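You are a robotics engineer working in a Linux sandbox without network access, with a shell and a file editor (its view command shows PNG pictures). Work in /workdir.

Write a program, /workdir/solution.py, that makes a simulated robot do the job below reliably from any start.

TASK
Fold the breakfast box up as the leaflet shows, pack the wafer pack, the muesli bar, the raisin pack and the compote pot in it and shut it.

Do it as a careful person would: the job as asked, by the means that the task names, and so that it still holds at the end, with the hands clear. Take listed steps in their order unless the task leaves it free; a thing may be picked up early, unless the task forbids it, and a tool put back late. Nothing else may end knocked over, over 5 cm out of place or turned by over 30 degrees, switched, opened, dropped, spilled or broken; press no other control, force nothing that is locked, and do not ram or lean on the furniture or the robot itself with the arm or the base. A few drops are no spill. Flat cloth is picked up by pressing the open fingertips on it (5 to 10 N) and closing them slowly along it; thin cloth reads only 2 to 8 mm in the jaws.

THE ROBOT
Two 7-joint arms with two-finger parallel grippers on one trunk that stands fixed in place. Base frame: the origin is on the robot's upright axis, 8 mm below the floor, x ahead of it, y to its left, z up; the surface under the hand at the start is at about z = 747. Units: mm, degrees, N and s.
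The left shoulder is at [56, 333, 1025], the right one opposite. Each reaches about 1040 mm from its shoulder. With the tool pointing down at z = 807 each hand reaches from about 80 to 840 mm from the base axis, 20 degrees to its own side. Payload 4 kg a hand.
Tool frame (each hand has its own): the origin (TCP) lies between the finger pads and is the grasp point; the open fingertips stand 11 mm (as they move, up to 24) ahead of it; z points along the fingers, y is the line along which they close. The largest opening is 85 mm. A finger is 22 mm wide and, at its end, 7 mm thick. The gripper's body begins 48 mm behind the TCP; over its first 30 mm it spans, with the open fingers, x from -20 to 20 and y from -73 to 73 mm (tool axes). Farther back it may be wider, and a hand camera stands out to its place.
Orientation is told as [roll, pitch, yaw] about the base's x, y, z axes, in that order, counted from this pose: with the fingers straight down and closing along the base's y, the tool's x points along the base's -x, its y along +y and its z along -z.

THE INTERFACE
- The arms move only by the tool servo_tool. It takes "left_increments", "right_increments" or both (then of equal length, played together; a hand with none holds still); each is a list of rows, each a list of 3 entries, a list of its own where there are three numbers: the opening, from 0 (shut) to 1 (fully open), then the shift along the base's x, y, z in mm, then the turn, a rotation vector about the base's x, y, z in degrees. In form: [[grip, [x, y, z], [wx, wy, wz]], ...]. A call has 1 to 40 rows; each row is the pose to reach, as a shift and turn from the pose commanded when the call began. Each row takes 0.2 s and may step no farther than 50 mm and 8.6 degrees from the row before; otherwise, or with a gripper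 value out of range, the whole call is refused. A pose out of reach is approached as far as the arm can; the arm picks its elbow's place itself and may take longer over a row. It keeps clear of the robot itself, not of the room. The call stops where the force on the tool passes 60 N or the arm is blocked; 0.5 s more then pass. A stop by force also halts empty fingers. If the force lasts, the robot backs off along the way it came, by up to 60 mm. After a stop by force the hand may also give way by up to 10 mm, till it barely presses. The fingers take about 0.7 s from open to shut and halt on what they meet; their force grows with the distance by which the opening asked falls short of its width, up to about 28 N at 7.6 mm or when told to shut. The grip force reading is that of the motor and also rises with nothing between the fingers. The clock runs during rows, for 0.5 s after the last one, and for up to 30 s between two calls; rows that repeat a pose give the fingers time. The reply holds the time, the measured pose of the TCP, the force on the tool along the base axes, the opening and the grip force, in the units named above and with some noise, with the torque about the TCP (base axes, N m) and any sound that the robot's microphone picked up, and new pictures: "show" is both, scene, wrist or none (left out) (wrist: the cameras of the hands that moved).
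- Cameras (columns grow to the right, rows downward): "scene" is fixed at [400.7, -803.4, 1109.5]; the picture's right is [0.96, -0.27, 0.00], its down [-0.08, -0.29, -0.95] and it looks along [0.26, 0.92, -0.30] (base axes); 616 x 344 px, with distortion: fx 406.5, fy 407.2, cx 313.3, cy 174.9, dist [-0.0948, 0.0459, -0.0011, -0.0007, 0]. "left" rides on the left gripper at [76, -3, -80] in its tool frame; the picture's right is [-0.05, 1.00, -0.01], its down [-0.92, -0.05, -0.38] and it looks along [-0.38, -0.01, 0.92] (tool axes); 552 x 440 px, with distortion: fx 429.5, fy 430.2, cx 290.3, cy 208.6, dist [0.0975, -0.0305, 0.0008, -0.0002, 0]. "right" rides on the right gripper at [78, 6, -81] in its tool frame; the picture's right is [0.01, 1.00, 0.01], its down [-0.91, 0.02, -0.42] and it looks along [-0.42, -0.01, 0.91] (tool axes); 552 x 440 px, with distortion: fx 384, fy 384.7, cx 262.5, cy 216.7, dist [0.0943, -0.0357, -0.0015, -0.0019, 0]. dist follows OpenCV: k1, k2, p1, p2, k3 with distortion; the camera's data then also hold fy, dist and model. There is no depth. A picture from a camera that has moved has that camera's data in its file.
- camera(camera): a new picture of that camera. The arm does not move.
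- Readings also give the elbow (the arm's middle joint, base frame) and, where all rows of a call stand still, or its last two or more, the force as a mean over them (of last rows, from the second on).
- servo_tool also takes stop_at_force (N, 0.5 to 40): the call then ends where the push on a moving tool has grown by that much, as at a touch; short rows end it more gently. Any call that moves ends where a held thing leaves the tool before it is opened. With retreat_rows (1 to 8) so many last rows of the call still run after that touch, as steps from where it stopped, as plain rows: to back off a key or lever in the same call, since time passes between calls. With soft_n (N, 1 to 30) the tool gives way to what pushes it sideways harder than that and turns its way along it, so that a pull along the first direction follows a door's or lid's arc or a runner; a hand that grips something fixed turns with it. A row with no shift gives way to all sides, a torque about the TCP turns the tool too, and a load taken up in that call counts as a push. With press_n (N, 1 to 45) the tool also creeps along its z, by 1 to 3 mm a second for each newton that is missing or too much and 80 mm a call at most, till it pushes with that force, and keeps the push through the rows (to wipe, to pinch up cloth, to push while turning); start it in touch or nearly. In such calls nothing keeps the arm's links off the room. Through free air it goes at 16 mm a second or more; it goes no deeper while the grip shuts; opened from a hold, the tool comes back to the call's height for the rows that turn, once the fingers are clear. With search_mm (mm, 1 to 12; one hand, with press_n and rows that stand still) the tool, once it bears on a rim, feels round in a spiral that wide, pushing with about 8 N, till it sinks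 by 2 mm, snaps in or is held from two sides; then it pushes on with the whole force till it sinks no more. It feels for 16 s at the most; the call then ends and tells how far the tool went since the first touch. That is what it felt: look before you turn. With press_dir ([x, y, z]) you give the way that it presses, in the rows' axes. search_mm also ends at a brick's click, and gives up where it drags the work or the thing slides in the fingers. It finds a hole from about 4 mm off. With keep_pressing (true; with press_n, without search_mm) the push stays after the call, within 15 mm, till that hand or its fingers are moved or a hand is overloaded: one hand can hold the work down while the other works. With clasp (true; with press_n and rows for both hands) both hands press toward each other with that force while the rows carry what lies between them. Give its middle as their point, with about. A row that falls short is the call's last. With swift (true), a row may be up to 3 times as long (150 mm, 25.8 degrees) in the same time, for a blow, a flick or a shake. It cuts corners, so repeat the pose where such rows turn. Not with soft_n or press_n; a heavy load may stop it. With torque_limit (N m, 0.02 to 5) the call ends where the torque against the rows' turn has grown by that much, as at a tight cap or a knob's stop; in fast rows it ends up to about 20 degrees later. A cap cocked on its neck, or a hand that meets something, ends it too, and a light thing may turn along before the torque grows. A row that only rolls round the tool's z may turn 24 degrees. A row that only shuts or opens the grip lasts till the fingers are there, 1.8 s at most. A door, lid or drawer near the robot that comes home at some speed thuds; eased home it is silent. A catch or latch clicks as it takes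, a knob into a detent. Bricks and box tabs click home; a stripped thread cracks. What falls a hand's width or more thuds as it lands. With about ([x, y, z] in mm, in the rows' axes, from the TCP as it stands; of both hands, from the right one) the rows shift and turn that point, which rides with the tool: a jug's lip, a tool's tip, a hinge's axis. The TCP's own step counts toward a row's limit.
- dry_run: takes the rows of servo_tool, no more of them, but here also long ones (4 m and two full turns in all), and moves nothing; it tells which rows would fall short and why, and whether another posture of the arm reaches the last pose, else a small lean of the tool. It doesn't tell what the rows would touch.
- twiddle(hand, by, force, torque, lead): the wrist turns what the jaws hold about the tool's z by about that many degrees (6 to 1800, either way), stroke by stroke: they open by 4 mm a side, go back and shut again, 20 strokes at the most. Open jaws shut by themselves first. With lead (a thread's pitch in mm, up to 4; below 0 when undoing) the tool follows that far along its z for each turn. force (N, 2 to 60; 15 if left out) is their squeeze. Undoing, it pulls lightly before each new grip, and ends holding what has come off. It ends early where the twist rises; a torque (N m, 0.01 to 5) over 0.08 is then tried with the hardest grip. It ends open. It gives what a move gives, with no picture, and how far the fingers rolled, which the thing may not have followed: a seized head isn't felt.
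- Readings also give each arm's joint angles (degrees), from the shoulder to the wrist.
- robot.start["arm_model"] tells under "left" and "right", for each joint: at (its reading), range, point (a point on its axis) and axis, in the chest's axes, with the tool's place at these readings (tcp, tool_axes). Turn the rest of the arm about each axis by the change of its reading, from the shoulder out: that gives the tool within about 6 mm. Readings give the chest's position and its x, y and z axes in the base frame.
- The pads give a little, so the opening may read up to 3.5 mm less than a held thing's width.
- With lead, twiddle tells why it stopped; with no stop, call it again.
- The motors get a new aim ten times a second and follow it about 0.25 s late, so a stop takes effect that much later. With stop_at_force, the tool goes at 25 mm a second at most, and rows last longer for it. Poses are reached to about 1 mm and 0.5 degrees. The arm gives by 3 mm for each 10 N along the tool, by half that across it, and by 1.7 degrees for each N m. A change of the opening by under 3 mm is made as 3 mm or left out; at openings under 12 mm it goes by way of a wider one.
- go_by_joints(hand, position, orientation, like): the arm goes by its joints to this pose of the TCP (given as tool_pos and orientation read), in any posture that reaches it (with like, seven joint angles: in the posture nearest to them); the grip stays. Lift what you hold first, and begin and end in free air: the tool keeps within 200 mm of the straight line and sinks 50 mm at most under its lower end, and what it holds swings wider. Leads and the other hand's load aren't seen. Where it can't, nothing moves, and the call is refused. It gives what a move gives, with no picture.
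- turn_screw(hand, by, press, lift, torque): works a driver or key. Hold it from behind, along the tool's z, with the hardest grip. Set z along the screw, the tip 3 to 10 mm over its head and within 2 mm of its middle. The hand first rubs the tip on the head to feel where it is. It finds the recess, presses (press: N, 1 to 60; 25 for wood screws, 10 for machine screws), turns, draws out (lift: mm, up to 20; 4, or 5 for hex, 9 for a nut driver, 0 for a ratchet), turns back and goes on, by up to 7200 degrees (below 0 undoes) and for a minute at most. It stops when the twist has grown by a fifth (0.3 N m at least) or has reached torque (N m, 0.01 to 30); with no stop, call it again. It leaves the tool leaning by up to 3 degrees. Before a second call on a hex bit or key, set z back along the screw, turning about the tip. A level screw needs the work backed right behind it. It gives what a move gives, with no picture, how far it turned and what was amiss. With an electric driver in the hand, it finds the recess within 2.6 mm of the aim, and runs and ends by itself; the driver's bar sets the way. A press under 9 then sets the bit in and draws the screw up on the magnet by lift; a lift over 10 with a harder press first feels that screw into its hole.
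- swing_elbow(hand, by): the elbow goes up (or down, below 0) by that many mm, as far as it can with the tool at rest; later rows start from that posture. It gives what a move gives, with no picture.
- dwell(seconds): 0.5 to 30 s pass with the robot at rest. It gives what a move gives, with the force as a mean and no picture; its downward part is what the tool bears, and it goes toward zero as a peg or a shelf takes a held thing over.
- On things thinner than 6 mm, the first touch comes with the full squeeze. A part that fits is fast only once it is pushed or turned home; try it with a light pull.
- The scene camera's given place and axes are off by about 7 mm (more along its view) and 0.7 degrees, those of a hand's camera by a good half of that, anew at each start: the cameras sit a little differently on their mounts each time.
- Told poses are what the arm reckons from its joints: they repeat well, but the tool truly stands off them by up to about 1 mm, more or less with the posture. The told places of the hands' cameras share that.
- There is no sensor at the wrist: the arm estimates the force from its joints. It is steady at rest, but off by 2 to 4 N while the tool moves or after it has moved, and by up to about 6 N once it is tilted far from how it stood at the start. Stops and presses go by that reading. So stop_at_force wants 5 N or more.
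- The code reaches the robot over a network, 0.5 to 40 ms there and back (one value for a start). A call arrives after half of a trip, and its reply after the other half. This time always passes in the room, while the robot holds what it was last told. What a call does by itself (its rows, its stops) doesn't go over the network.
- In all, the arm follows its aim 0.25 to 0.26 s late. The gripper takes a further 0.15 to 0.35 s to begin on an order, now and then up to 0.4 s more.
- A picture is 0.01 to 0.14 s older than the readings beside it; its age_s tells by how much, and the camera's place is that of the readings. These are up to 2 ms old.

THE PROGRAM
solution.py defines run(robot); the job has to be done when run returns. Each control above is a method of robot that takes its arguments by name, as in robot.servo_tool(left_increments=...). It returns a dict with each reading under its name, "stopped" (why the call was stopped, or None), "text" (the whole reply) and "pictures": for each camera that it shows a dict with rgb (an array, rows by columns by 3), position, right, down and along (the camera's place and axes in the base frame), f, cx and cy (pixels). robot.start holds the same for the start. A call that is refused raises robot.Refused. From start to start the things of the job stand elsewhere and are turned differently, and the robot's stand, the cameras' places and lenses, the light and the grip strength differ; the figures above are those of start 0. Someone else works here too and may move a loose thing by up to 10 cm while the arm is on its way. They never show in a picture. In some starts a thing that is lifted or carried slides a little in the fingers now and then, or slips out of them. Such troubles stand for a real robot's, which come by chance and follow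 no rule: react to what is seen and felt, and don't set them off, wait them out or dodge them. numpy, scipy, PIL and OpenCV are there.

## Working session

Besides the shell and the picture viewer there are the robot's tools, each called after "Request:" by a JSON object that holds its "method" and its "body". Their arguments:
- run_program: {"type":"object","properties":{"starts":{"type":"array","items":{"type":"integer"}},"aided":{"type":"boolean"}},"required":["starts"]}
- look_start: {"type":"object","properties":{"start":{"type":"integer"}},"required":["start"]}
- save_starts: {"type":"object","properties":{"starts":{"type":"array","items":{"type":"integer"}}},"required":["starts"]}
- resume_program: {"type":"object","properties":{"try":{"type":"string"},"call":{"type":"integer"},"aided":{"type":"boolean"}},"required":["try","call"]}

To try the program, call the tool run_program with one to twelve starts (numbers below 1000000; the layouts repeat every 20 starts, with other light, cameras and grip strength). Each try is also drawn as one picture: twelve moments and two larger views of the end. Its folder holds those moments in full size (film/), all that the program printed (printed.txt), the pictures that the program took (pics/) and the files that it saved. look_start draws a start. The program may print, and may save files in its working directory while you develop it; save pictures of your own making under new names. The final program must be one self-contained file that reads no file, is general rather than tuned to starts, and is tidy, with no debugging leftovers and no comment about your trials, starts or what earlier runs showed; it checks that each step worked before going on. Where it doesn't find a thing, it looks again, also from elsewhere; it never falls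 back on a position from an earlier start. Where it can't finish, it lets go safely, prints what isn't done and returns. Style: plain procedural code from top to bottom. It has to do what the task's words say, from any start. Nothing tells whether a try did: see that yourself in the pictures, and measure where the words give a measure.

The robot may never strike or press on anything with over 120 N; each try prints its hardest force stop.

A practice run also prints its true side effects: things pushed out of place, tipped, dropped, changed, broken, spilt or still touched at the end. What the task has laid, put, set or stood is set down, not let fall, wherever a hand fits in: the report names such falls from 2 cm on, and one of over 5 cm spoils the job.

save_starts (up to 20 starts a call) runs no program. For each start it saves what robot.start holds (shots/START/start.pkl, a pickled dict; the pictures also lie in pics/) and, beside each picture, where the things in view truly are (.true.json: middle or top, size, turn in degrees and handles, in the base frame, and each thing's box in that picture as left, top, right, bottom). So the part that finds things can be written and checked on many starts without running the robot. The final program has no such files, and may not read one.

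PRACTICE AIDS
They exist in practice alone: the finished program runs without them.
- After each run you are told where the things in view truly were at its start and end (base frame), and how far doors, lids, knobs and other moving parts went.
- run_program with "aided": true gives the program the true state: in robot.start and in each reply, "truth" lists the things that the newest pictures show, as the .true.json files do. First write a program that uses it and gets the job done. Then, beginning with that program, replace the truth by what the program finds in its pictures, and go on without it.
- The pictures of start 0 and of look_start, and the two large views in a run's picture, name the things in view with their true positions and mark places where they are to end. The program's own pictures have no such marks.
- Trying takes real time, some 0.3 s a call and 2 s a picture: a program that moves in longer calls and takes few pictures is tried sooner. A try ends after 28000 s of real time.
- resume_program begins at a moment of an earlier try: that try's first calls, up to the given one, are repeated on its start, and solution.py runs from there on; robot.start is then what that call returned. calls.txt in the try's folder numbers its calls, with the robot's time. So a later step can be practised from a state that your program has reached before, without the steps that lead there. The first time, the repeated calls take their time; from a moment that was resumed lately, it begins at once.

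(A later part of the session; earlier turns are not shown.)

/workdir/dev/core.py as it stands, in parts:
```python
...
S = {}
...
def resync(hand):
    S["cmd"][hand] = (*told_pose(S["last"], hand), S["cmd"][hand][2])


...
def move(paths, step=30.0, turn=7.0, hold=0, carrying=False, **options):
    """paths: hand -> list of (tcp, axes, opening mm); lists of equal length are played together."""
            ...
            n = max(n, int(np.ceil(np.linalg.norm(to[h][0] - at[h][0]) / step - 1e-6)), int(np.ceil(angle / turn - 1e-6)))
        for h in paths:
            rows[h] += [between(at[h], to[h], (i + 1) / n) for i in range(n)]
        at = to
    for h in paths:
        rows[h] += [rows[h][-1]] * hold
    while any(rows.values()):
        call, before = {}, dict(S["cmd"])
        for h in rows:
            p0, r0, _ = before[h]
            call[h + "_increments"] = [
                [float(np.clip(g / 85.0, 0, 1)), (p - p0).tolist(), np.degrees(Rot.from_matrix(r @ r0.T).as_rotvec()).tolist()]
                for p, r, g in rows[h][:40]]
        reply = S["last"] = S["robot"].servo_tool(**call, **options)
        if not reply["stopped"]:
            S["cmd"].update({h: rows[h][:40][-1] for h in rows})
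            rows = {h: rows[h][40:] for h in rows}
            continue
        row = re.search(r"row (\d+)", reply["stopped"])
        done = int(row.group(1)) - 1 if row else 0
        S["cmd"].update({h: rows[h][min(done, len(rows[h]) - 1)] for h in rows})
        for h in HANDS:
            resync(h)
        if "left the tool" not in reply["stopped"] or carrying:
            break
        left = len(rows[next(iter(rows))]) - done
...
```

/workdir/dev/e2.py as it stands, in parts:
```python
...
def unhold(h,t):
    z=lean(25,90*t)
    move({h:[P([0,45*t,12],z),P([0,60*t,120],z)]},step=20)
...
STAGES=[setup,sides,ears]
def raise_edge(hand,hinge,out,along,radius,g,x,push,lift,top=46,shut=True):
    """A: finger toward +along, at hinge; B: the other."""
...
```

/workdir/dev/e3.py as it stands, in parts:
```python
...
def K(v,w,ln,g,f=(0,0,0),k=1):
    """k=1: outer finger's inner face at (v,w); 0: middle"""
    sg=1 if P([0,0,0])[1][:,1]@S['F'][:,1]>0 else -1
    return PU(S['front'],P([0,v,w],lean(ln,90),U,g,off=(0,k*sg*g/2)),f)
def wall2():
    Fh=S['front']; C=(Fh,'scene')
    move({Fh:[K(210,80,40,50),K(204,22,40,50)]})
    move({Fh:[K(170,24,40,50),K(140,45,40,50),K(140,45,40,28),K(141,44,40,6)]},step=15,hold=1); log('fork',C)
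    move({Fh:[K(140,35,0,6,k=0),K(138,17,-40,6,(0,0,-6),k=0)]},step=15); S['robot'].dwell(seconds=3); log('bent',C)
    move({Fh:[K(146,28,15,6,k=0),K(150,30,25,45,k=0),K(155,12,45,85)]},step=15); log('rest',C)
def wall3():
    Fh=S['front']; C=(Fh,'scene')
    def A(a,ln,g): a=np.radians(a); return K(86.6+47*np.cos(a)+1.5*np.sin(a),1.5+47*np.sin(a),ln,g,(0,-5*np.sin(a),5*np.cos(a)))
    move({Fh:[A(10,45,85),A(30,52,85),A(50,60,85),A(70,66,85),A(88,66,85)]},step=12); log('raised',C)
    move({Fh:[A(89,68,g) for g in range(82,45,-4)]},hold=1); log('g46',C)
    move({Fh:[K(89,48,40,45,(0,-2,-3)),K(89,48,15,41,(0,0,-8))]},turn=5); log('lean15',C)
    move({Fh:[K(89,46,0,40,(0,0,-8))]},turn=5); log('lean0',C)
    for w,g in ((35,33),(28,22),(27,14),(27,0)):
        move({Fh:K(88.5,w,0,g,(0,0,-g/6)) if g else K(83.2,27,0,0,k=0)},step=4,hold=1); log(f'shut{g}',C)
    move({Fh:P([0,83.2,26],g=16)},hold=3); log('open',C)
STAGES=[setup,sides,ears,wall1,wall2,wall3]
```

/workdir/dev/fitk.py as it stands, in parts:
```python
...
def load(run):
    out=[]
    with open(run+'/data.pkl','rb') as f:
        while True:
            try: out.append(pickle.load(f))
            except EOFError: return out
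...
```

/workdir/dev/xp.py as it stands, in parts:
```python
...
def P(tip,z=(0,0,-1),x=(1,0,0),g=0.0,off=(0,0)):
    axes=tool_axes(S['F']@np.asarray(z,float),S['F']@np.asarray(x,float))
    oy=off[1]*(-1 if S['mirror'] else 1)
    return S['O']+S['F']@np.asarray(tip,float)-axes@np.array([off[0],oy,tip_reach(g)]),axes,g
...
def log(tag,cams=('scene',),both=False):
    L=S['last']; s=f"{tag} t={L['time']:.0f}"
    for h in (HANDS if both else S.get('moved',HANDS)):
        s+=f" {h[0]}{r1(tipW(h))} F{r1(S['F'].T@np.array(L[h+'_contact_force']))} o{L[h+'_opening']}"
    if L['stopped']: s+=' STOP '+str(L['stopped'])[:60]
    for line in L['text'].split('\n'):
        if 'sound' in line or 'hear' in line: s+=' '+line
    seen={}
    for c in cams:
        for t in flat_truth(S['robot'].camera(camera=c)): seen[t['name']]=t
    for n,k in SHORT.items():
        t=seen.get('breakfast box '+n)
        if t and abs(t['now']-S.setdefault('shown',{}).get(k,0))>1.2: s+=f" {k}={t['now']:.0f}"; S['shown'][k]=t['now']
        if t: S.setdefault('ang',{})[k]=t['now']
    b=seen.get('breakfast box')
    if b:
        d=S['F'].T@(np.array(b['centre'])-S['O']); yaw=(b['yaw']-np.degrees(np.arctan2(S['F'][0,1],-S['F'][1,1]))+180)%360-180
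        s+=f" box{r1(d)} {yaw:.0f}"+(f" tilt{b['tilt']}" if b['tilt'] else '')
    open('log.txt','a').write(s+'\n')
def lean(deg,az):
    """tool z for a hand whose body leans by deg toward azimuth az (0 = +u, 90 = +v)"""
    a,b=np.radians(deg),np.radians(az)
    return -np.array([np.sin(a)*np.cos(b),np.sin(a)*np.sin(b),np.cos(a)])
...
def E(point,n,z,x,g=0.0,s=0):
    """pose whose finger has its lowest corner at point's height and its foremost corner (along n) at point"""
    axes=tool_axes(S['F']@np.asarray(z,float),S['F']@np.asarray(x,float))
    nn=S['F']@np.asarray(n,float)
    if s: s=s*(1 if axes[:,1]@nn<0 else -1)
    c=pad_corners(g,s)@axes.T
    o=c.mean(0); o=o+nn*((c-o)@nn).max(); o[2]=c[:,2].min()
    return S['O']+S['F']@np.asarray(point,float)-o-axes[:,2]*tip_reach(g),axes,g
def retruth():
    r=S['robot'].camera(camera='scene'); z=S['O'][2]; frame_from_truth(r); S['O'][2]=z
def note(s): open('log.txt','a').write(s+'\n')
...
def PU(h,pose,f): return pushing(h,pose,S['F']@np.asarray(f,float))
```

Request:
{"method": "resume_program", "body": {"try": "025_start11", "call": 145, "aided": true}}

```text
start 11: the program ran to its end; ended at 208 s after 31 calls; force stops 1, the hardest at 60 N; side effects: bb box is still touched; bb box inner is still touched; picture: runs/026_start11/film.png
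truly, at the start (base frame, mm): breakfast box middle [405.0, -5.0, 742.0], turned 174.0 degrees; wafer pack middle [370.0, 458.0, 752.0], turned -25.0 degrees; breakfast box inside top [405.0, -6.0, 743.0], turned 174.0 degrees; muesli bar middle [555.0, 366.0, 750.0], turned 61.0 degrees; raisin pack middle [431.0, -482.0, 750.0], turned 74.0 degrees; compote pot middle [517.0, -421.0, 753.0], turned 38.0 degrees; breakfast box left lid wing middle [494.0, -239.0, 742.0], turned to 0.0 degrees (shut 90.0, open 0.0); breakfast box left back ear middle [516.0, -129.0, 742.0], turned to 0.0 degrees (shut 90.0, open 0.0); breakfast box inner wall middle [422.0, 167.0, 742.0], turned to -0.0 degrees (shut 90.0, open 0.0); breakfast box wall top middle [419.0, 138.0, 742.0], turned to -0.0 degrees (shut 90.0, open 0.0); breakfast box left front ear middle [539.0, 95.0, 742.0], turned to -0.0 degrees (shut 90.0, open 0.0); breakfast box front wall middle [416.0, 108.0, 742.0], turned to -0.0 degrees (shut 90.0, open 0.0); breakfast box lid middle [383.0, -225.0, 742.0], turned to 0.0 degrees (shut 90.0, open 0.0); breakfast box back wall middle [394.0, -117.0, 742.0], turned to -0.0 degrees (shut 90.0, open 0.0); breakfast box left side middle [527.0, -17.0, 742.0], turned to 0.0 degrees (shut 90.0, open 0.0); breakfast box lid flap middle [372.0, -328.0, 742.0], turned to 0.0 degrees (shut 90.0, open 0.0)
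truly, at the end (base frame, mm): breakfast box middle [402.0, 1.0, 742.0], turned 174.0 degrees; wafer pack middle [370.0, 458.0, 752.0], turned -25.0 degrees; breakfast box inside top [402.0, 0.0, 743.0], turned 174.0 degrees; muesli bar middle [555.0, 366.0, 750.0], turned 61.0 degrees; breakfast box inner wall middle [409.0, 73.0, 775.0], turned to 110.2 degrees (shut 90.0, open 0.0); breakfast box wall top middle [410.0, 86.0, 797.0], turned to 47.9 degrees (shut 90.0, open 0.0); breakfast box front wall middle [411.0, 88.0, 768.0], turned to 89.0 degrees (shut 90.0, open 0.0); breakfast box back wall middle [391.0, -111.0, 742.0], turned to 0.2 degrees (shut 90.0, open 0.0); breakfast box left front ear middle [478.0, 78.0, 769.0], turned to 89.5 degrees (shut 90.0, open 0.0); breakfast box left back ear middle [462.0, -92.0, 769.0], turned to 82.7 degrees (shut 90.0, open 0.0); breakfast box right back ear middle [326.0, -78.0, 769.0], turned to 83.9 degrees (shut 90.0, open 0.0); breakfast box left side middle [499.0, -8.0, 768.0], turned to 87.7 degrees (shut 90.0, open 0.0); breakfast box right side middle [305.0, 11.0, 768.0], turned to 87.7 degrees (shut 90.0, open 0.0); breakfast box lid middle [381.0, -219.0, 742.0], turned to -0.3 degrees (shut 90.0, open 0.0); breakfast box right lid wing middle [268.0, -211.0, 742.0], turned to 0.1 degrees (shut 90.0, open 0.0); breakfast box lid flap middle [371.0, -322.0, 742.0], turned to 0.0 degrees (shut 90.0, open 0.0)
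truly, parts that move: breakfast box left lid wing turns from 90 (shut) to 0 (open) degrees: 0 at the start, 0 to 0 on the way, 0 at the end; breakfast box left back ear turns from 90 (shut) to 0 (open) degrees: 0 at the start, 0 to 82.8 on the way, 82.7 at the end; breakfast box inner wall turns from 90 (shut) to 0 (open) degrees: -0 at the start, -0 to 124.7 on the way, 110.2 at the end; breakfast box wall top turns from 90 (shut) to 0 (open) degrees: -0 at the start, -0.4 to 59 on the way, 47.9 at the end; breakfast box left front ear turns from 90 (shut) to 0 (open) degrees: -0 at the start, -0 to 90 on the way, 89.5 at the end; breakfast box front wall turns from 90 (shut) to 0 (open) degrees: -0 at the start, -0 to 90.5 on the way, 89 at the end; breakfast box lid turns from 90 (shut) to 0 (open) degrees: 0 at the start, -0.3 to 0 on the way, -0.3 at the end; breakfast box back wall turns from 90 (shut) to 0 (open) degrees: -0 at the start, -0 to 0.2 on the way, 0.2 at the end
```

```bash
cd /workdir && ./L
```

```text
shut t=184 l[0.6, 81.9, 24.3] F[2.6, -1.5, 6.4] o10.7 Top=53 box[-1.0, -0.1, 1.5] 0
wait t=190 l[0.6, 82.8, 23.5] F[2.7, -0.7, 4.1] o9.2 Rs=88 Ls=88 Top=59 In=121 box[-1.0, -0.1, 1.5] 0
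wait t=196 l[0.5, 82.9, 23.5] F[2.6, -0.4, 3.9] o9.2 box[-1.0, -0.1, 1.5] 0
open t=197 l[0.6, 74.5, 26.6] F[0.7, -0.0, -0.2] o28.9 Fw=88 Top=43 In=104 box[-1.0, -0.1, 1.5] 0
low t=198 l[0.2, 74.2, 15.8] F[1.2, -3.3, 2.3] o28.5 Top=46 In=108 box[-1.0, -0.1, 1.5] 0
shut t=201 l[0.5, 82.8, 12.7] F[1.1, -3.3, 1.8] o9.2 Fw=90 Top=58 In=121 box[-1.0, -0.1, 1.5] 0
27.4
open t=202 l[-0.1, 74.5, 26.5] F[-0.6, -1.8, -2.7] o28.9 Fw=88 Top=42 In=105 box[-1.0, -0.1, 1.5] 0
low t=203 l[0.9, 74.1, 16.3] F[0.8, -3.1, 0.6] o28.5 Top=46 In=108 box[-1.0, -0.1, 1.5] 0
shut t=206 l[-0.0, 82.9, 12.4] F[-1.9, -4.0, -1.2] o9.2 Fw=90 Top=58 In=121 box[-1.0, -0.1, 1.5] 0
29.1
open t=207 l[0.6, 82.2, 18.5] F[2.1, -1.9, 0.5] o30.3 STOP stopped in row 3 (right hand): the force on the tool passed  Fw=89 Top=48 In=110 box[-1.2, 1.9, 1.5] 0
== wall4 call 176 t=207.8
```

```bash
cd /workdir && python3 - <<'E'
s=open('dev/e3.py').read()
a=s.index("    move({Fh:[K(170,24"); b=s.index("def wall3")
s=s[:a]+'''    move({Fh:[K(170,24,40,50),K(128,31,40,50),K(128,31,40,28),K(128.5,30.5,40,6)]},step=15,hold=1); log('fork',C)
    move({Fh:[K(131,28,20,6,k=0),K(135,24,0,6,k=0),K(138,14,-40,6,(0,2,-6),k=0)]},step=15); S['robot'].dwell(seconds=3); log('bent',C)
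    move({Fh:[K(140,26,15,6,k=0),K(146,28,25,45,k=0),K(150,10,45,85)]},step=15); log('rest',C)
'''+s[b:]
s=s.replace("    move({Fh:P([0,83.2,26],g=16)},hold=3); log('open',C)","    S['last']=S['robot'].dwell(seconds=3); log('wait',C)\n    move({Fh:K(88.5,27,0,30)},hold=6); log('open',C)")
s=s.replace("K(89,48,40,45,(0,-2,-3)),K(89,48,15,41,(0,0,-8))","K(89,47,40,47,(0,-2,-3)),K(89,45,15,46,(0,0,-8))").replace("K(89,46,0,40,(0,0,-8))","K(89,42,0,44,(0,0,-8))").replace("((35,33),(28,22),(27,14),(27,0))","((29,37),(22,26),(20,16),(20,0))").replace("K(83.2,27,0,0,k=0)","K(83.2,20,0,0,k=0)")
open('dev/e3.py','w').write(s)
E
./B e2 e3 -r 025 wall1
```

```text
try 025_start11 call 104
```

Request:
{"method": "resume_program", "body": {"try": "025_start11", "call": 104, "aided": true}}

```text
start 11: the program ran to its end; ended at 184 s after 43 calls; force stops 0; side effects: bb box is still touched; bb box front is still touched; bb box inner is still touched; picture: runs/027_start11/film.png
truly, at the start (base frame, mm): breakfast box middle [405.0, -5.0, 742.0], turned 174.0 degrees; wafer pack middle [370.0, 458.0, 752.0], turned -25.0 degrees; breakfast box inside top [405.0, -6.0, 743.0], turned 174.0 degrees; muesli bar middle [555.0, 366.0, 750.0], turned 61.0 degrees; raisin pack middle [431.0, -482.0, 750.0], turned 74.0 degrees; compote pot middle [517.0, -421.0, 753.0], turned 38.0 degrees; breakfast box left lid wing middle [494.0, -239.0, 742.0], turned to 0.0 degrees (shut 90.0, open 0.0); breakfast box left back ear middle [516.0, -129.0, 742.0], turned to 0.0 degrees (shut 90.0, open 0.0); breakfast box inner wall middle [422.0, 167.0, 742.0], turned to -0.0 degrees (shut 90.0, open 0.0); breakfast box wall top middle [419.0, 138.0, 742.0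], turned to -0.0 degrees (shut 90.0, open 0.0); breakfast box left front ear middle [539.0, 95.0, 742.0], turned to -0.0 degrees (shut 90.0, open 0.0); breakfast box front wall middle [416.0, 108.0, 742.0], turned to -0.0 degrees (shut 90.0, open 0.0); breakfast box lid middle [383.0, -225.0, 742.0], turned to 0.0 degrees (shut 90.0, open 0.0); breakfast box back wall middle [394.0, -117.0, 742.0], turned to -0.0 degrees (shut 90.0, open 0.0); breakfast box left side middle [527.0, -17.0, 742.0], turned to 0.0 degrees (shut 90.0, open 0.0); breakfast box lid flap middle [372.0, -328.0, 742.0], turned to 0.0 degrees (shut 90.0, open 0.0)
truly, at the end (base frame, mm): breakfast box middle [403.0, -2.0, 742.0], turned 174.0 degrees; wafer pack middle [370.0, 458.0, 752.0], turned -25.0 degrees; breakfast box inside top [402.0, -3.0, 743.0], turned 174.0 degrees; muesli bar middle [555.0, 366.0, 750.0], turned 61.0 degrees; compote pot middle [517.0, -421.0, 753.0], turned 38.0 degrees; breakfast box wall top middle [411.0, 82.0, 795.0], turned to 89.3 degrees (shut 90.0, open 0.0); breakfast box inner wall middle [409.0, 63.0, 775.0], turned to 52.6 degrees (shut 90.0, open 0.0); breakfast box front wall middle [411.0, 85.0, 768.0], turned to 88.5 degrees (shut 90.0, open 0.0); breakfast box back wall middle [392.0, -114.0, 742.0], turned to 0.0 degrees (shut 90.0, open 0.0); breakfast box left front ear middle [478.0, 75.0, 769.0], turned to 89.5 degrees (shut 90.0, open 0.0); breakfast box right back ear middle [327.0, -81.0, 769.0], turned to 84.0 degrees (shut 90.0, open 0.0); breakfast box left back ear middle [462.0, -95.0, 769.0], turned to 82.8 degrees (shut 90.0, open 0.0); breakfast box right side middle [306.0, 8.0, 768.0], turned to 89.1 degrees (shut 90.0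, open 0.0); breakfast box left side middle [499.0, -11.0, 768.0], turned to 89.1 degrees (shut 90.0, open 0.0); breakfast box lid middle [381.0, -222.0, 742.0], turned to -0.0 degrees (shut 90.0, open 0.0); breakfast box right lid wing middle [269.0, -214.0, 742.0], turned to 0.1 degrees (shut 90.0, open 0.0)
truly, parts that move: breakfast box left lid wing turns from 90 (shut) to 0 (open) degrees: 0 at the start, 0 to 0 on the way, 0 at the end; breakfast box left back ear turns from 90 (shut) to 0 (open) degrees: 0 at the start, 0 to 82.8 on the way, 82.8 at the end; breakfast box inner wall turns from 90 (shut) to 0 (open) degrees: -0 at the start, -0 to 69.6 on the way, 52.6 at the end; breakfast box wall top turns from 90 (shut) to 0 (open) degrees: -0 at the start, -0 to 107.4 on the way, 89.3 at the end; breakfast box left front ear turns from 90 (shut) to 0 (open) degrees: -0 at the start, -0 to 94.6 on the way, 89.5 at the end; breakfast box front wall turns from 90 (shut) to 0 (open) degrees: -0 at the start, -0 to 89.9 on the way, 88.5 at the end; breakfast box lid turns from 90 (shut) to 0 (open) degrees: 0 at the start, 0 to 0 on the way, -0 at the end; breakfast box back wall turns from 90 (shut) to 0 (open) degrees: -0 at the start, -0 to -0 on the way, 0 at the end
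```

```bash
cd /workdir && ./L
```

```text
fork t=151 l[-0.2, 125.7, 31.7] F[0.4, 0.2, 0.9] o6.3 Fw=39 Top=3 In=3 box[0.1, -1.0, 1.5] 0
bent t=156 l[0.3, 136.8, 13.8] F[1.8, -3.4, 3.7] o3.3 Fw=10 Top=107 In=12 box[0.1, -1.0, 1.5] 0
rest t=162 l[-0.1, 118.7, 39.7] F[1.0, 0.3, 0.8] o85.1 Fw=21 Top=48 In=1 box[0.1, -1.0, 1.5] 0
== wall2 call 116 t=163.3
raised t=166 l[-0.4, 71.1, 88.0] F[-0.8, 6.5, 2.4] o85.1 Rs=83 Ls=83 Rfe=90 Lfe=90 Fw=87 Top=50 box[0.1, -1.0, 1.5] 0
g46 t=169 l[-1.1, 77.5, 70.3] F[-2.2, 3.5, 4.3] o45.9 Rfe=94 Lfe=94 Fw=90 box[0.1, -1.0, 1.5] 0
lean15 t=172 l[-1.6, 66.5, 47.8] F[2.1, -0.2, 3.5] o45.9 Rs=89 Ls=89 Fw=88 Top=87 In=7 box[0.1, -1.0, 1.5] 0
lean0 t=173 l[-1.3, 66.7, 39.7] F[0.8, -1.2, 6.2] o43.3 Rs=91 Ls=91 Rfe=92 Lfe=92 Top=97 In=16 box[0.1, -1.0, 1.5] 0
shut37 t=175 l[-0.5, 68.8, 28.4] F[2.3, -3.6, 5.4] o37.7 Rfe=91 Lfe=91 In=33 box[0.1, -1.0, 1.5] 0
shut26 t=176 l[0.0, 74.1, 22.3] F[1.3, -3.2, 5.4] o26.6 In=52 box[0.1, -1.0, 1.5] 0
shut16 t=177 l[0.1, 76.7, 20.2] F[1.3, -6.8, 2.4] o21.1 Rfe=90 Lfe=90 In=63 box[0.1, -1.0, 1.5] 0
shut0 t=178 l[0.1, 77.0, 20.3] F[1.5, -10.2, 1.0] o20.7 Top=94 In=67 box[0.1, -1.0, 1.5] 0
wait t=182 l[-0.2, 77.6, 20.5] F[1.3, -9.2, 0.9] o20.4 Top=92 In=70 box[0.1, -1.0, 1.5] 0
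open t=183 l[-0.0, 72.8, 27.2] F[1.6, -1.7, 1.3] o30.7 Rs=89 Ls=89 Top=89 In=53 box[0.1, -1.0, 1.5] 0
== wall3 call 147 t=184.5
```

```bash
cd /workdir && cat > dev/e4.py <<'E'
def wall4():
    Fh=S['front']; C=(Fh,'scene')
    move({Fh:[K(88.5,22,0,26,(0,0,-4)),K(88.5,14,0,26,(0,0,-4)),K(88.5,4.5,0,27,(0,0,-4))]},step=4,hold=1); log('low',C)
    move({Fh:[K(88.5,4.5,0,18),K(83.2,4.5,0,0,k=0)]},step=3,hold=5); log('shut',C); note(S['last']['text'][-300:])
    move({Fh:K(83.2,9,0,0,k=0)},step=1,hold=2); log('drag',C)
    move({Fh:K(83.2,4,0,0,(0,0,-8),k=0)},step=2,hold=2); log('push',C)
    move({Fh:K(83.2,8,0,30,k=0)},hold=4); log('open',C)
    move({Fh:K(83.2,80,0,30,k=0)}); log('up',C)
STAGES+=[wall4]
E
./B e2 e3 e4 -r 027 wall3
```

```text
try 027_start11 call 147
```

Request:
{"method": "resume_program", "body": {"try": "027_start11", "call": 147, "aided": true}}

```text
start 11: the program ran to its end; ended at 197 s after 19 calls; force stops 0; side effects: bb box is still touched; picture: runs/028_start11/film.png
truly, at the start (base frame, mm): breakfast box middle [405.0, -5.0, 742.0], turned 174.0 degrees; wafer pack middle [370.0, 458.0, 752.0], turned -25.0 degrees; breakfast box inside top [405.0, -6.0, 743.0], turned 174.0 degrees; muesli bar middle [555.0, 366.0, 750.0], turned 61.0 degrees; raisin pack middle [431.0, -482.0, 750.0], turned 74.0 degrees; compote pot middle [517.0, -421.0, 753.0], turned 38.0 degrees; breakfast box left lid wing middle [494.0, -239.0, 742.0], turned to 0.0 degrees (shut 90.0, open 0.0); breakfast box left back ear middle [516.0, -129.0, 742.0], turned to 0.0 degrees (shut 90.0, open 0.0); breakfast box inner wall middle [422.0, 167.0, 742.0], turned to -0.0 degrees (shut 90.0, open 0.0); breakfast box wall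 top middle [419.0, 138.0, 742.0], turned to -0.0 degrees (shut 90.0, open 0.0); breakfast box left front ear middle [539.0, 95.0, 742.0], turned to -0.0 degrees (shut 90.0, open 0.0); breakfast box front wall middle [416.0, 108.0, 742.0], turned to -0.0 degrees (shut 90.0, open 0.0); breakfast box lid middle [383.0, -225.0, 742.0], turned to 0.0 degrees (shut 90.0, open 0.0); breakfast box back wall middle [394.0, -117.0, 742.0], turned to -0.0 degrees (shut 90.0, open 0.0); breakfast box left side middle [527.0, -17.0, 742.0], turned to 0.0 degrees (shut 90.0, open 0.0); breakfast box lid flap middle [372.0, -328.0, 742.0], turned to 0.0 degrees (shut 90.0, open 0.0)
truly, at the end (base frame, mm): breakfast box middle [403.0, -1.0, 742.0], turned 174.0 degrees; wafer pack middle [370.0, 458.0, 752.0], turned -25.0 degrees; breakfast box inside top [402.0, -3.0, 743.0], turned 174.0 degrees; muesli bar middle [555.0, 366.0, 750.0], turned 61.0 degrees; breakfast box wall top middle [411.0, 82.0, 795.0], turned to 80.4 degrees (shut 90.0, open 0.0); breakfast box back wall middle [391.0, -114.0, 742.0], turned to 0.0 degrees (shut 90.0, open 0.0); breakfast box inner wall middle [410.0, 78.0, 770.0], turned to 98.7 degrees (shut 90.0, open 0.0); breakfast box right back ear middle [327.0, -81.0, 769.0], turned to 84.0 degrees (shut 90.0, open 0.0); breakfast box left back ear middle [461.0, -95.0, 769.0], turned to 82.8 degrees (shut 90.0, open 0.0); breakfast box front wall middle [411.0, 85.0, 768.0], turned to 89.5 degrees (shut 90.0, open 0.0); breakfast box left front ear middle [478.0, 75.0, 769.0], turned to 89.6 degrees (shut 90.0, open 0.0); breakfast box right side middle [306.0, 8.0, 768.0], turned to 89.2 degrees (shut 90.0, open 0.0); breakfast box left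 side middle [499.0, -11.0, 768.0], turned to 89.2 degrees (shut 90.0, open 0.0); breakfast box lid middle [381.0, -222.0, 742.0], turned to -0.0 degrees (shut 90.0, open 0.0); breakfast box right lid wing middle [269.0, -214.0, 742.0], turned to 0.1 degrees (shut 90.0, open 0.0); breakfast box lid flap middle [371.0, -325.0, 742.0], turned to 0.0 degrees (shut 90.0, open 0.0)
truly, parts that move: breakfast box left lid wing turns from 90 (shut) to 0 (open) degrees: 0 at the start, 0 to 0 on the way, 0 at the end; breakfast box left back ear turns from 90 (shut) to 0 (open) degrees: 0 at the start, 0 to 82.8 on the way, 82.8 at the end; breakfast box inner wall turns from 90 (shut) to 0 (open) degrees: -0 at the start, -0 to 108.1 on the way, 98.7 at the end; breakfast box wall top turns from 90 (shut) to 0 (open) degrees: -0 at the start, -0 to 107.4 on the way, 80.4 at the end; breakfast box left front ear turns from 90 (shut) to 0 (open) degrees: -0 at the start, -0 to 94.6 on the way, 89.6 at the end; breakfast box front wall turns from 90 (shut) to 0 (open) degrees: -0 at the start, -0 to 90 on the way, 89.5 at the end; breakfast box lid turns from 90 (shut) to 0 (open) degrees: 0 at the start, 0 to 0 on the way, -0 at the end; breakfast box back wall turns from 90 (shut) to 0 (open) degrees: -0 at the start, -0 to -0 on the way, 0 at the end
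```

```bash
cd /workdir && ./L
```

```text
low t=187 l[-0.9, 74.0, 2.3] F[1.2, -3.9, 1.1] o27.8 Top=96 In=64 box[0.1, -1.0, 1.5] 0
shut t=190 l[-0.8, 82.9, 3.6] F[-1.0, -3.4, 1.2] o9.2 Fw=90 Top=72 In=108 box[0.1, -1.0, 1.5] 0
ght_grip_force: 20.8
right_joint angles: [-0.1, 45.9, -33.9, 123.6, 29.8, 3.7, -57.7]
right_elbow: [360.0, -337.2, 1319.7]
left joints allow a turn about the tool's z of: [260.0, -200.0]
chest position: [-0.4, 0.1, 1024.8]
chest axes: [[1.0, 0.0, 0.0006], [0.0, 1.0, -0.0001], [-0.0006, 0.0001, 1.0]]
drag t=192 l[-0.9, 82.9, 3.6] F[2.2, -5.2, -8.9] o9.2 box[0.0, 0.0, 1.5] 0
push t=193 l[-0.9, 82.9, 3.5] F[-0.6, -3.7, 7.0] o9.2 box[0.0, 0.0, 1.5] 0
open t=195 l[0.2, 83.1, 7.3] F[1.2, -1.0, -1.0] o30.3 Top=80 In=99 box[0.0, 0.0, 1.5] 0
up t=196 l[0.3, 82.7, 79.5] F[1.5, -2.1, -0.3] o30.3 heard: click, click box[0.0, 0.0, 1.5] 0
== wall4 call 166 t=197.2
```

```bash
cd /workdir && cat >> dev/e4.py <<'E'
def crease(h,hinge,out,along,R,x,top,wait):
    C=(h,'scene'); hinge=np.array(hinge,float)
    raise_edge(h,hinge+along*21,out,along,R,36,x,15,3)
    r=R-10
    def Q(a,f=6,r=r):
        a=np.radians(a); d=out*np.cos(a)+W*np.sin(a); m=-out*np.sin(a)+W*np.cos(a)
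        return PU(h,E(hinge-along*21+W*1.5+d*r-m*1.5,-out,lean(0,0),x),m*f)
    move({h:[Q(a) for a in list(range(60,top,20))+[top]]},step=12); S['robot'].dwell(seconds=wait); log('over',C)
    p=Q(70,0,R+5)
    move({h:[Q(150,3),Q(120,0),Q(90,0),p,(p[0]+[0,0,50],*p[1:])]},step=20); log('rel',C)
def seat():
    Fh,Bh=S['front'],S['back']; C=(Fh,'scene')
    move({Fh:P([0,82,70])},hold=3); move({Fh:[P([0,82,57]),PU(Fh,P([0,82,56]),[0,0,-20])]},step=4); log('seat',C)
    move({Fh:P([0,82,110])}); log('seated',C)
    unhold(Bh,-1); move({Bh:P([0,-370,120],lean(0,0),-V)}); retruth()
def flaps():
    Fh,Bh=S['front'],S['back']; z=lean(20,90)
    move({Fh:[P([0,-200,110],z),P([0,-200,12],z)]}); move({Fh:[P([0,-200,3],z),PU(Fh,P([0,-200,2.5],z),[0,0,-42])]},step=8); log('held'); retruth()
    crease(Bh,[0,-302.6,0],-V,U,44.4,-V,177,6)
    for s in (1,-1):
        move({Bh:P([0,-340,110],lean(0,0),U)})
        crease(Bh,[s*92.1,-236,0],s*U,V,45.4,U,165,6)
    move({Fh:[P([0,-200,12],z),P([0,-200,110],z),P([0,0,110],z)],Bh:[S['cmd'][Bh],S['cmd'][Bh],P([0,-340,110],lean(0,0),-V)]},step=20); retruth()
    z=lean(15,90)
    move({Fh:[P([0,0,12],z)]}); move({Fh:[P([0,0,3],z),PU(Fh,P([0,0,2.5],z),[0,0,-30])]},step=8); log('held'); retruth()
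def lidup():
    Fh,Bh=S['front'],S['back']; C=(Bh,'scene')
    raise_edge(Bh,[21,-86.6,0],-V,U,217.5,36,-V,10,1)
    move({Bh:[E([-10,-86.6-195*np.cos(a),195*np.sin(a)],V,lean(25,-90),-V) for a in np.radians([55,70,85,100])]},step=20); S['robot'].dwell(seconds=10); log('up',C)
    move({Bh:[E([0,-86.6-195*np.cos(a),195*np.sin(a)],V,lean(25,-90),-V) for a in np.radians([80,60,40])]},step=30); log('rel',C)
STAGES+=[seat,flaps,lidup]
E
./B e2 e3 e4 -r 028 wall4
```

```text
try 028_start11 call 166
```

Request:
{"method": "resume_program", "body": {"try": "028_start11", "call": 166, "aided": true}}

```text
start 11: the program ran to its end; ended at 315 s after 87 calls; force stops 0; side effects: bb box is still touched; picture: runs/029_start11/film.png
truly, at the start (base frame, mm): breakfast box middle [405.0, -5.0, 742.0], turned 174.0 degrees; wafer pack middle [370.0, 458.0, 752.0], turned -25.0 degrees; breakfast box inside top [405.0, -6.0, 743.0], turned 174.0 degrees; muesli bar middle [555.0, 366.0, 750.0], turned 61.0 degrees; raisin pack middle [431.0, -482.0, 750.0], turned 74.0 degrees; compote pot middle [517.0, -421.0, 753.0], turned 38.0 degrees; breakfast box left lid wing middle [494.0, -239.0, 742.0], turned to 0.0 degrees (shut 90.0, open 0.0); breakfast box left back ear middle [516.0, -129.0, 742.0], turned to 0.0 degrees (shut 90.0, open 0.0); breakfast box inner wall middle [422.0, 167.0, 742.0], turned to -0.0 degrees (shut 90.0, open 0.0); breakfast box wall top middle [419.0, 138.0, 742.0], turned to -0.0 degrees (shut 90.0, open 0.0); breakfast box left front ear middle [539.0, 95.0, 742.0], turned to -0.0 degrees (shut 90.0, open 0.0); breakfast box front wall middle [416.0, 108.0, 742.0], turned to -0.0 degrees (shut 90.0, open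 0.0); breakfast box lid middle [383.0, -225.0, 742.0], turned to 0.0 degrees (shut 90.0, open 0.0); breakfast box back wall middle [394.0, -117.0, 742.0], turned to -0.0 degrees (shut 90.0, open 0.0); breakfast box left side middle [527.0, -17.0, 742.0], turned to 0.0 degrees (shut 90.0, open 0.0); breakfast box lid flap middle [372.0, -328.0, 742.0], turned to 0.0 degrees (shut 90.0, open 0.0)
truly, at the end (base frame, mm): breakfast box middle [401.0, -1.0, 742.0], turned 174.0 degrees; wafer pack middle [370.0, 458.0, 752.0], turned -25.0 degrees; breakfast box inside top [401.0, -3.0, 743.0], turned 174.0 degrees; muesli bar middle [555.0, 366.0, 750.0], turned 61.0 degrees; breakfast box inner wall middle [410.0, 78.0, 769.0], turned to 91.9 degrees (shut 90.0, open 0.0); breakfast box front wall middle [410.0, 85.0, 768.0], turned to 89.5 degrees (shut 90.0, open 0.0); breakfast box wall top middle [410.0, 82.0, 795.0], turned to 87.3 degrees (shut 90.0, open 0.0); breakfast box left side middle [498.0, -12.0, 768.0], turned to 89.2 degrees (shut 90.0, open 0.0); breakfast box right side middle [305.0, 9.0, 768.0], turned to 89.2 degrees (shut 90.0, open 0.0); breakfast box left front ear middle [477.0, 74.0, 769.0], turned to 89.6 degrees (shut 90.0, open 0.0); breakfast box right front ear middle [343.0, 89.0, 769.0], turned to 89.6 degrees (shut 90.0, open 0.0); breakfast box right back ear middle [325.0, -80.0, 769.0], turned to 83.9 degrees (shut 90.0, open 0.0); breakfast box left back ear middle [460.0, -95.0, 769.0], turned to 82.7 degrees (shut 90.0, open 0.0); breakfast box back wall middle [390.0, -114.0, 742.0], turned to 0.0 degrees (shut 90.0, open 0.0); breakfast box lid flap middle [370.0, -298.0, 763.0], turned to 101.8 degrees (shut 90.0, open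 0.0); breakfast box left lid wing middle [466.0, -234.0, 762.0], turned to 98.5 degrees (shut 90.0, open 0.0)
truly, parts that move: breakfast box left lid wing turns from 90 (shut) to 0 (open) degrees: 0 at the start, 0 to 167.1 on the way, 98.5 at the end; breakfast box left back ear turns from 90 (shut) to 0 (open) degrees: 0 at the start, 0 to 82.8 on the way, 82.7 at the end; breakfast box inner wall turns from 90 (shut) to 0 (open) degrees: -0 at the start, -0 to 108.1 on the way, 91.9 at the end; breakfast box wall top turns from 90 (shut) to 0 (open) degrees: -0 at the start, -0 to 95.9 on the way, 87.3 at the end; breakfast box left front ear turns from 90 (shut) to 0 (open) degrees: -0 at the start, -0 to 89.6 on the way, 89.6 at the end; breakfast box front wall turns from 90 (shut) to 0 (open) degrees: -0 at the start, -0 to 90 on the way, 89.5 at the end; breakfast box lid turns from 90 (shut) to 0 (open) degrees: 0 at the start, 0 to 0 on the way, -0 at the end; breakfast box back wall turns from 90 (shut) to 0 (open) degrees: -0 at the start, -0 to -0 on the way, 0 at the end
```

```bash
cd /workdir && ./L
```

```text
seat t=201 l[0.4, 81.2, 55.4] F[3.3, -2.3, 17.6] o0.0 Top=87 In=92 box[0.0, 0.0, 1.5] 0
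seated t=202 l[-0.5, 82.1, 109.8] F[0.9, -2.4, -2.2] o0.0 box[0.0, 0.0, 1.5] 0
== seat call 177 t=208.3
held t=214 l[-0.3, -201.1, 2.0] F[0.3, -1.5, 39.1] o0.0 box[0.0, 0.0, 1.5] 0
press t=218 r[2.3, -360.1, 0.1] F[0.3, -13.3, 5.7] o35.9
swap t=220 r[-0.8, -359.3, 3.4] F[0.2, -13.3, -0.7] o35.5 Fl=9 box[-0.1, 1.0, 1.5] 0
arc t=222 r[-16.1, -341.8, 26.9] F[0.9, -6.1, 1.6] o0.0 Fl=52 box[-0.1, 1.0, 1.5] 0
over t=224 r[-21.0, -279.3, 6.6] F[0.3, -3.5, 11.8] o0.0 Fl=172 box[-0.1, 1.0, 1.5] 0
rel t=234 r[-20.8, -331.4, 98.2] F[-0.1, 0.4, -1.0] o0.0 Fl=102 box[-1.2, 1.9, 1.5] 0
press t=242 r[150.6, -234.3, 0.1] F[17.2, 0.4, 4.1] o36.6
swap t=245 r[149.5, -237.5, 3.7] F[12.5, 0.4, -0.3] o36.3 Lw=9 box[-1.1, 0.9, 1.5] 0
arc t=247 r[132.0, -253.4, 27.1] F[6.2, -0.1, 0.0] o0.0 Lw=51 box[-1.1, 0.9, 1.5] 0
over t=250 r[67.7, -257.1, 11.2] F[3.1, 0.5, 2.8] o0.0 Lw=167 box[-1.1, 0.9, 1.5] 0
rel t=260 r[120.7, -256.3, 99.0] F[0.5, -0.2, -1.5] o0.0 Lw=99 box[-1.1, 0.9, 1.5] 0
press t=266 r[-146.2, -231.4, 69.9] F[-0.3, 0.7, -1.4] o35.9
swap t=267 r[-144.8, -230.3, 71.9] F[-0.1, 1.2, -0.2] o35.9 box[-1.1, 0.9, 1.5] 0
arc t=269 r[-129.7, -246.2, 95.5] F[-0.3, -0.2, -1.2] o0.0 box[-1.1, 0.9, 1.5] 0
over t=273 r[-68.2, -251.1, 77.9] F[0.3, 0.3, 0.8] o0.0 box[-1.1, 0.9, 1.5] 0
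rel t=281 r[-121.5, -250.8, 166.2] F[0.2, 0.5, -0.9] o0.0 box[-1.1, 0.9, 1.5] 0
held t=289 l[-0.0, -0.8, 2.2] F[1.4, -1.8, 30.1] o0.0 box[0.0, 0.0, 1.5] 0
== flaps call 237 t=290.0
press t=293 r[-0.4, -303.0, 67.1] F[0.5, 0.3, -0.4] o35.9
swap t=296 r[-3.7, -302.8, 71.8] F[-0.3, -0.8, -0.8] o35.9 box[0.0, 0.0, 1.5] 0
arc t=298 r[-20.6, -235.4, 218.5] F[0.4, -0.2, 1.0] o0.0 box[0.0, 0.0, 1.5] 0
up t=301 r[-13.2, -53.6, 264.8] F[0.3, -0.7, -1.4] o0.0 box[0.0, 0.0, 1.5] 0
rel t=314 r[-3.1, -236.3, 197.8] F[0.3, 0.2, -2.4] o0.0 box[0.0, 0.0, 1.5] 0
== lidup call 253 t=314.8
```

```bash
cd /workdir && python3 - <<'E'
import pickle,glob
seen=set()
for r in ('028','029','026','022'):
  f=open(glob.glob(f'runs/{r}*/data.pkl')[0],'rb')
  while True:
    try: d=pickle.load(f)
    except EOFError: break
    for l in d['text'].split('\n'):
        k=l.split(':')[0]
        if k not in seen and not k.startswith(('left_','right_','chest')): print(d['time'],l[:400],'|',d['stopped'] is not None)
        seen.add(k)
print([k for k in d])
E
```

```text
187.1 time: 187.1 | False
187.1 left joints allow a turn about the tool's z of: [260.0, -200.0] | False
196.2 heard: click, click | False
204.0 right joints allow a turn about the tool's z of: [190.0, -280.0] | False
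264.0 right hand out of reach, approached as far as the arm can: row 8 (row 8: joint 4 at its end (1 is at the shoulder); short by 15.0 mm and 0.0 degrees) | False
206.8 stops so far: 1, the hardest at 60 N | True
206.8 stopped in row 3 (right hand): the force on the tool passed its limit at 60 N (the readings are from after the stop); the commanded pose is now the measured one | True
['cmd', 'k', 'hands', 'stopped', 'text', 'time', 'left_tool_pos', 'left_orientation', 'left_contact_force', 'left_ft_torque', 'left_opening', 'left_grip_force', 'left_joint angles', 'left_elbow', 'right_tool_pos', 'right_orientation', 'right_contact_force', 'right_ft_torque', 'right_opening', 'right_grip_force', 'right_joint angles', 'right_elbow', "left joints allow a turn about the tool's z of", "right joints allow a turn about the tool's z of", 'chest position', 'chest axes']
```

```bash
cd /workdir && python3 - <<'E'
s=open('dev/core.py').read()
s=s.replace("""            rows = {h: rows[h][40:] for h in rows}
""","""            for h in rows:
                if h + " hand out of reach" in reply["text"]:
                    resync(h)
            rows = {h: rows[h][40:] for h in rows}
""")
open('dev/core.py','w').write(s)
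s=open('dev/xp.py').read()
s=s.replace("    import pickle\n","    for l in r['text'].split('\\n'):\n        if 'reach' in l or 'stopped in' in l or 'heard' in l: note('   !! '+l[:150])\n    import pickle\n").replace("        if 'sound' in line or 'hear' in line: s+=' '+line\n","        pass\n")
open('dev/xp.py','w').write(s)
s=open('dev/e4.py').read()
s=s.replace("def flaps():","""def shift():
    Fh=S['front']
    move({Fh:[P([0,83,80],g=30),P([0,83,35],g=30)]}); move({Fh:P([0,83,35],g=0)},hold=3); move({Fh:P([90,113,35],g=0)},step=15)
    move({Fh:P([90,113,35],g=30)},hold=3); move({Fh:[P([90,113,110],g=30),P([90,100,110],g=0)]}); retruth()
def flaps():""").replace("[seat,flaps","[seat,shift,flaps")
open('dev/e4.py','w').write(s)
E
./B e2 e3 e4 -r 029 seat
```

```text
try 029_start11 call 177
```

Request:
{"method": "resume_program", "body": {"try": "029_start11", "call": 177, "aided": true}}

```text
start 11: the program ran to its end; ended at 331 s after 85 calls; force stops 0; side effects: bb box is still touched; picture: runs/030_start11/film.png
truly, at the start (base frame, mm): breakfast box middle [405.0, -5.0, 742.0], turned 174.0 degrees; wafer pack middle [370.0, 458.0, 752.0], turned -25.0 degrees; breakfast box inside top [405.0, -6.0, 743.0], turned 174.0 degrees; muesli bar middle [555.0, 366.0, 750.0], turned 61.0 degrees; raisin pack middle [431.0, -482.0, 750.0], turned 74.0 degrees; compote pot middle [517.0, -421.0, 753.0], turned 38.0 degrees; breakfast box left lid wing middle [494.0, -239.0, 742.0], turned to 0.0 degrees (shut 90.0, open 0.0); breakfast box left back ear middle [516.0, -129.0, 742.0], turned to 0.0 degrees (shut 90.0, open 0.0); breakfast box inner wall middle [422.0, 167.0, 742.0], turned to -0.0 degrees (shut 90.0, open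 0.0); breakfast box wall top middle [419.0, 138.0, 742.0], turned to -0.0 degrees (shut 90.0, open 0.0); breakfast box left front ear middle [539.0, 95.0, 742.0], turned to -0.0 degrees (shut 90.0, open 0.0); breakfast box front wall middle [416.0, 108.0, 742.0], turned to -0.0 degrees (shut 90.0, open 0.0); breakfast box lid middle [383.0, -225.0, 742.0], turned to 0.0 degrees (shut 90.0, open 0.0); breakfast box back wall middle [394.0, -117.0, 742.0], turned to -0.0 degrees (shut 90.0, open 0.0); breakfast box left side middle [527.0, -17.0, 742.0], turned to 0.0 degrees (shut 90.0, open 0.0); breakfast box lid flap middle [372.0, -328.0, 742.0], turned to 0.0 degrees (shut 90.0, open 0.0)
truly, at the end (base frame, mm): breakfast box middle [493.0, 19.0, 742.0], turned 174.0 degrees; wafer pack middle [370.0, 458.0, 752.0], turned -25.0 degrees; breakfast box inside top [493.0, 17.0, 743.0], turned 174.0 degrees; muesli bar middle [555.0, 366.0, 750.0], turned 61.0 degrees; breakfast box lid flap middle [470.0, -201.0, 905.0], turned to 101.9 degrees (shut 90.0, open 0.0); breakfast box inner wall middle [501.0, 98.0, 769.0], turned to 92.0 degrees (shut 90.0, open 0.0); breakfast box front wall middle [502.0, 105.0, 768.0], turned to 89.5 degrees (shut 90.0, open 0.0); breakfast box wall top middle [502.0, 102.0, 795.0], turned to 87.3 degrees (shut 90.0, open 0.0); breakfast box lid middle [474.0, -164.0, 834.0], turned to 9.1 degrees (shut 90.0, open 0.0); breakfast box left side middle [589.0, 9.0, 768.0], turned to 89.0 degrees (shut 90.0, open 0.0); breakfast box right side middle [397.0, 29.0, 768.0], turned to 89.2 degrees (shut 90.0, open 0.0); breakfast box left front ear middle [569.0, 95.0, 769.0], turned to 89.6 degrees (shut 90.0, open 0.0); breakfast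 box left back ear middle [551.0, -73.0, 769.0], turned to 84.9 degrees (shut 90.0, open 0.0); breakfast box back wall middle [482.0, -88.0, 758.0], turned to 37.8 degrees (shut 90.0, open 0.0); breakfast box right back ear middle [417.0, -59.0, 769.0], turned to 85.1 degrees (shut 90.0, open 0.0); breakfast box left lid wing middle [563.0, -161.0, 850.0], turned to 99.1 degrees (shut 90.0, open 0.0)
truly, parts that move: breakfast box left lid wing turns from 90 (shut) to 0 (open) degrees: 0 at the start, 0 to 168.2 on the way, 99.1 at the end; breakfast box left back ear turns from 90 (shut) to 0 (open) degrees: 0 at the start, 0 to 89.1 on the way, 84.9 at the end; breakfast box inner wall turns from 90 (shut) to 0 (open) degrees: -0 at the start, -0 to 98.7 on the way, 92 at the end; breakfast box wall top turns from 90 (shut) to 0 (open) degrees: -0 at the start, -0 to 87.5 on the way, 87.3 at the end; breakfast box left front ear turns from 90 (shut) to 0 (open) degrees: -0 at the start, -0 to 89.6 on the way, 89.6 at the end; breakfast box front wall turns from 90 (shut) to 0 (open) degrees: -0 at the start, -0 to 89.5 on the way, 89.5 at the end; breakfast box lid turns from 90 (shut) to 0 (open) degrees: 0 at the start, 0 to 23.4 on the way, 9.1 at the end; breakfast box back wall turns from 90 (shut) to 0 (open) degrees: -0 at the start, -0.1 to 83.2 on the way, 37.8 at the end
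```

```bash
cd /workdir && ./L | tail -22
```

```text
swap t=230 r[-0.6, -359.3, 3.7] F[1.4, -12.1, -1.4] o35.9 Fl=10 box[-0.1, 1.0, 1.5] 0
arc t=232 r[-16.8, -340.1, 27.5] F[0.1, -4.5, 0.4] o0.0 Fl=54 box[-0.1, 1.0, 1.5] 0
over t=235 r[-21.4, -278.9, 6.7] F[-0.8, -1.5, 12.9] o0.0 Fl=172 box[-0.1, 1.0, 1.5] 0
rel t=245 r[-21.2, -331.8, 98.4] F[0.4, 0.0, 0.6] o0.0 Fl=102 box[-0.1, 1.0, 1.5] 0
press t=252 r[150.4, -234.3, 0.1] F[15.5, -0.3, 5.6] o36.3
swap t=255 r[149.4, -237.2, 3.6] F[10.5, 0.2, -1.1] o36.3 Lw=10 box[-0.1, 1.0, 1.5] 0
arc t=257 r[131.8, -253.0, 27.2] F[7.6, 0.7, 1.1] o0.0 Lw=51 box[-0.1, 1.0, 1.5] 0
over t=260 r[67.8, -256.8, 10.6] F[2.3, 0.8, 1.9] o0.0 Lw=168 box[-0.1, 1.0, 1.5] 0
rel t=270 r[121.8, -256.9, 99.5] F[0.3, 0.8, 0.1] o0.0 Lw=99 box[0.0, 0.0, 1.5] 0
press t=277 r[-149.2, -233.6, 0.1] F[-12.0, -0.3, 3.8] o36.3
swap t=279 r[-148.7, -236.5, 4.3] F[-7.9, 0.8, -2.7] o35.9 Rw=10 box[-0.1, 1.0, 1.5] 0
arc t=282 r[-132.0, -251.3, 28.0] F[-6.0, 1.5, -0.5] o0.0 Rw=50 box[-0.1, 1.0, 1.5] 0
over t=284 r[-67.7, -256.2, 11.9] F[0.0, 0.7, 3.9] o0.0 Rw=165 box[-0.1, 1.0, 1.5] 0
rel t=294 r[-122.0, -257.5, 99.7] F[0.2, 0.1, -1.2] o0.0 Rw=97 box[0.9, 1.1, 1.5] 0
held t=303 l[0.2, -0.2, 2.1] F[1.5, -1.7, 30.9] o0.0 box[0.0, 0.0, 1.5] 0
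== flaps call 245 t=304.1
press t=307 r[-0.3, -317.1, 0.1] F[0.5, -8.8, 1.3] o35.9
swap t=310 r[-2.4, -316.5, 5.3] F[1.7, -7.5, -0.6] o35.5 Lid=2 box[0.0, 0.0, 1.5] 0
arc t=312 r[-19.8, -245.3, 152.6] F[0.2, -2.9, 1.3] o0.0 Bw=30 Lid=22 box[0.0, 0.0, 1.5] 0
up t=315 r[-11.4, -63.2, 198.2] F[1.1, -0.6, -0.9] o0.0 Rbe=89 Lbe=89 Bw=83 box[0.0, 0.0, 1.5] 0
rel t=330 r[0.9, -245.5, 130.3] F[0.4, -0.2, -0.6] o0.0 Rbe=85 Lbe=85 Bw=38 Lid=9 box[0.0, 0.0, 1.5] 0
== lidup call 262 t=330.6
```

```bash
cd /workdir && cat > dev/e5.py <<'E'
def close():
    Fh,Bh=S['front'],S['back']; C=(Bh,Fh,'scene')
    z=lean(15,90)
    move({Fh:[P([0,0,12],z),P([0,10,90],z),P([0,150,100],lean(40,90)),P([0,100,30],lean(40,90))]},step=20); log('back',C)
    def Q(l,f=2,s=140,ln=25):
        l=np.radians(l); m=V*np.cos(l)-W*np.sin(l)
        return PU(Bh,E(np.array([0,-86.6,54.5])+s*(V*np.sin(l)+W*np.cos(l))-1.5*m,V,lean(ln,-90),-V),m*f)
    move({Bh:[E([0,-86.6-195*np.cos(a),195*np.sin(a)],V,lean(25,-90),-V) for a in np.radians([55,70,85])]+[Q(0),Q(15),Q(30)]},step=20); log('30',C)
    for l in (45,60,70,78,85): move({Bh:Q(l,3,135,25-l/4)},step=10); log(f'{l}',C)
    move({Bh:Q(90,15,135,0)},step=4); log('90',C)
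    move({Bh:Q(70,0,135,0)},step=8); log('rel',C)
    move({Fh:P([0,200,130],lean(40,90)),Bh:P([0,-100,200],lean(0,0),-V)}); S['robot'].dwell(seconds=10); log('end',C)
STAGES+=[close]
E
./B e2 e3 e4 e5 -r 030 lidup
```

```text
try 030_start11 call 262
```

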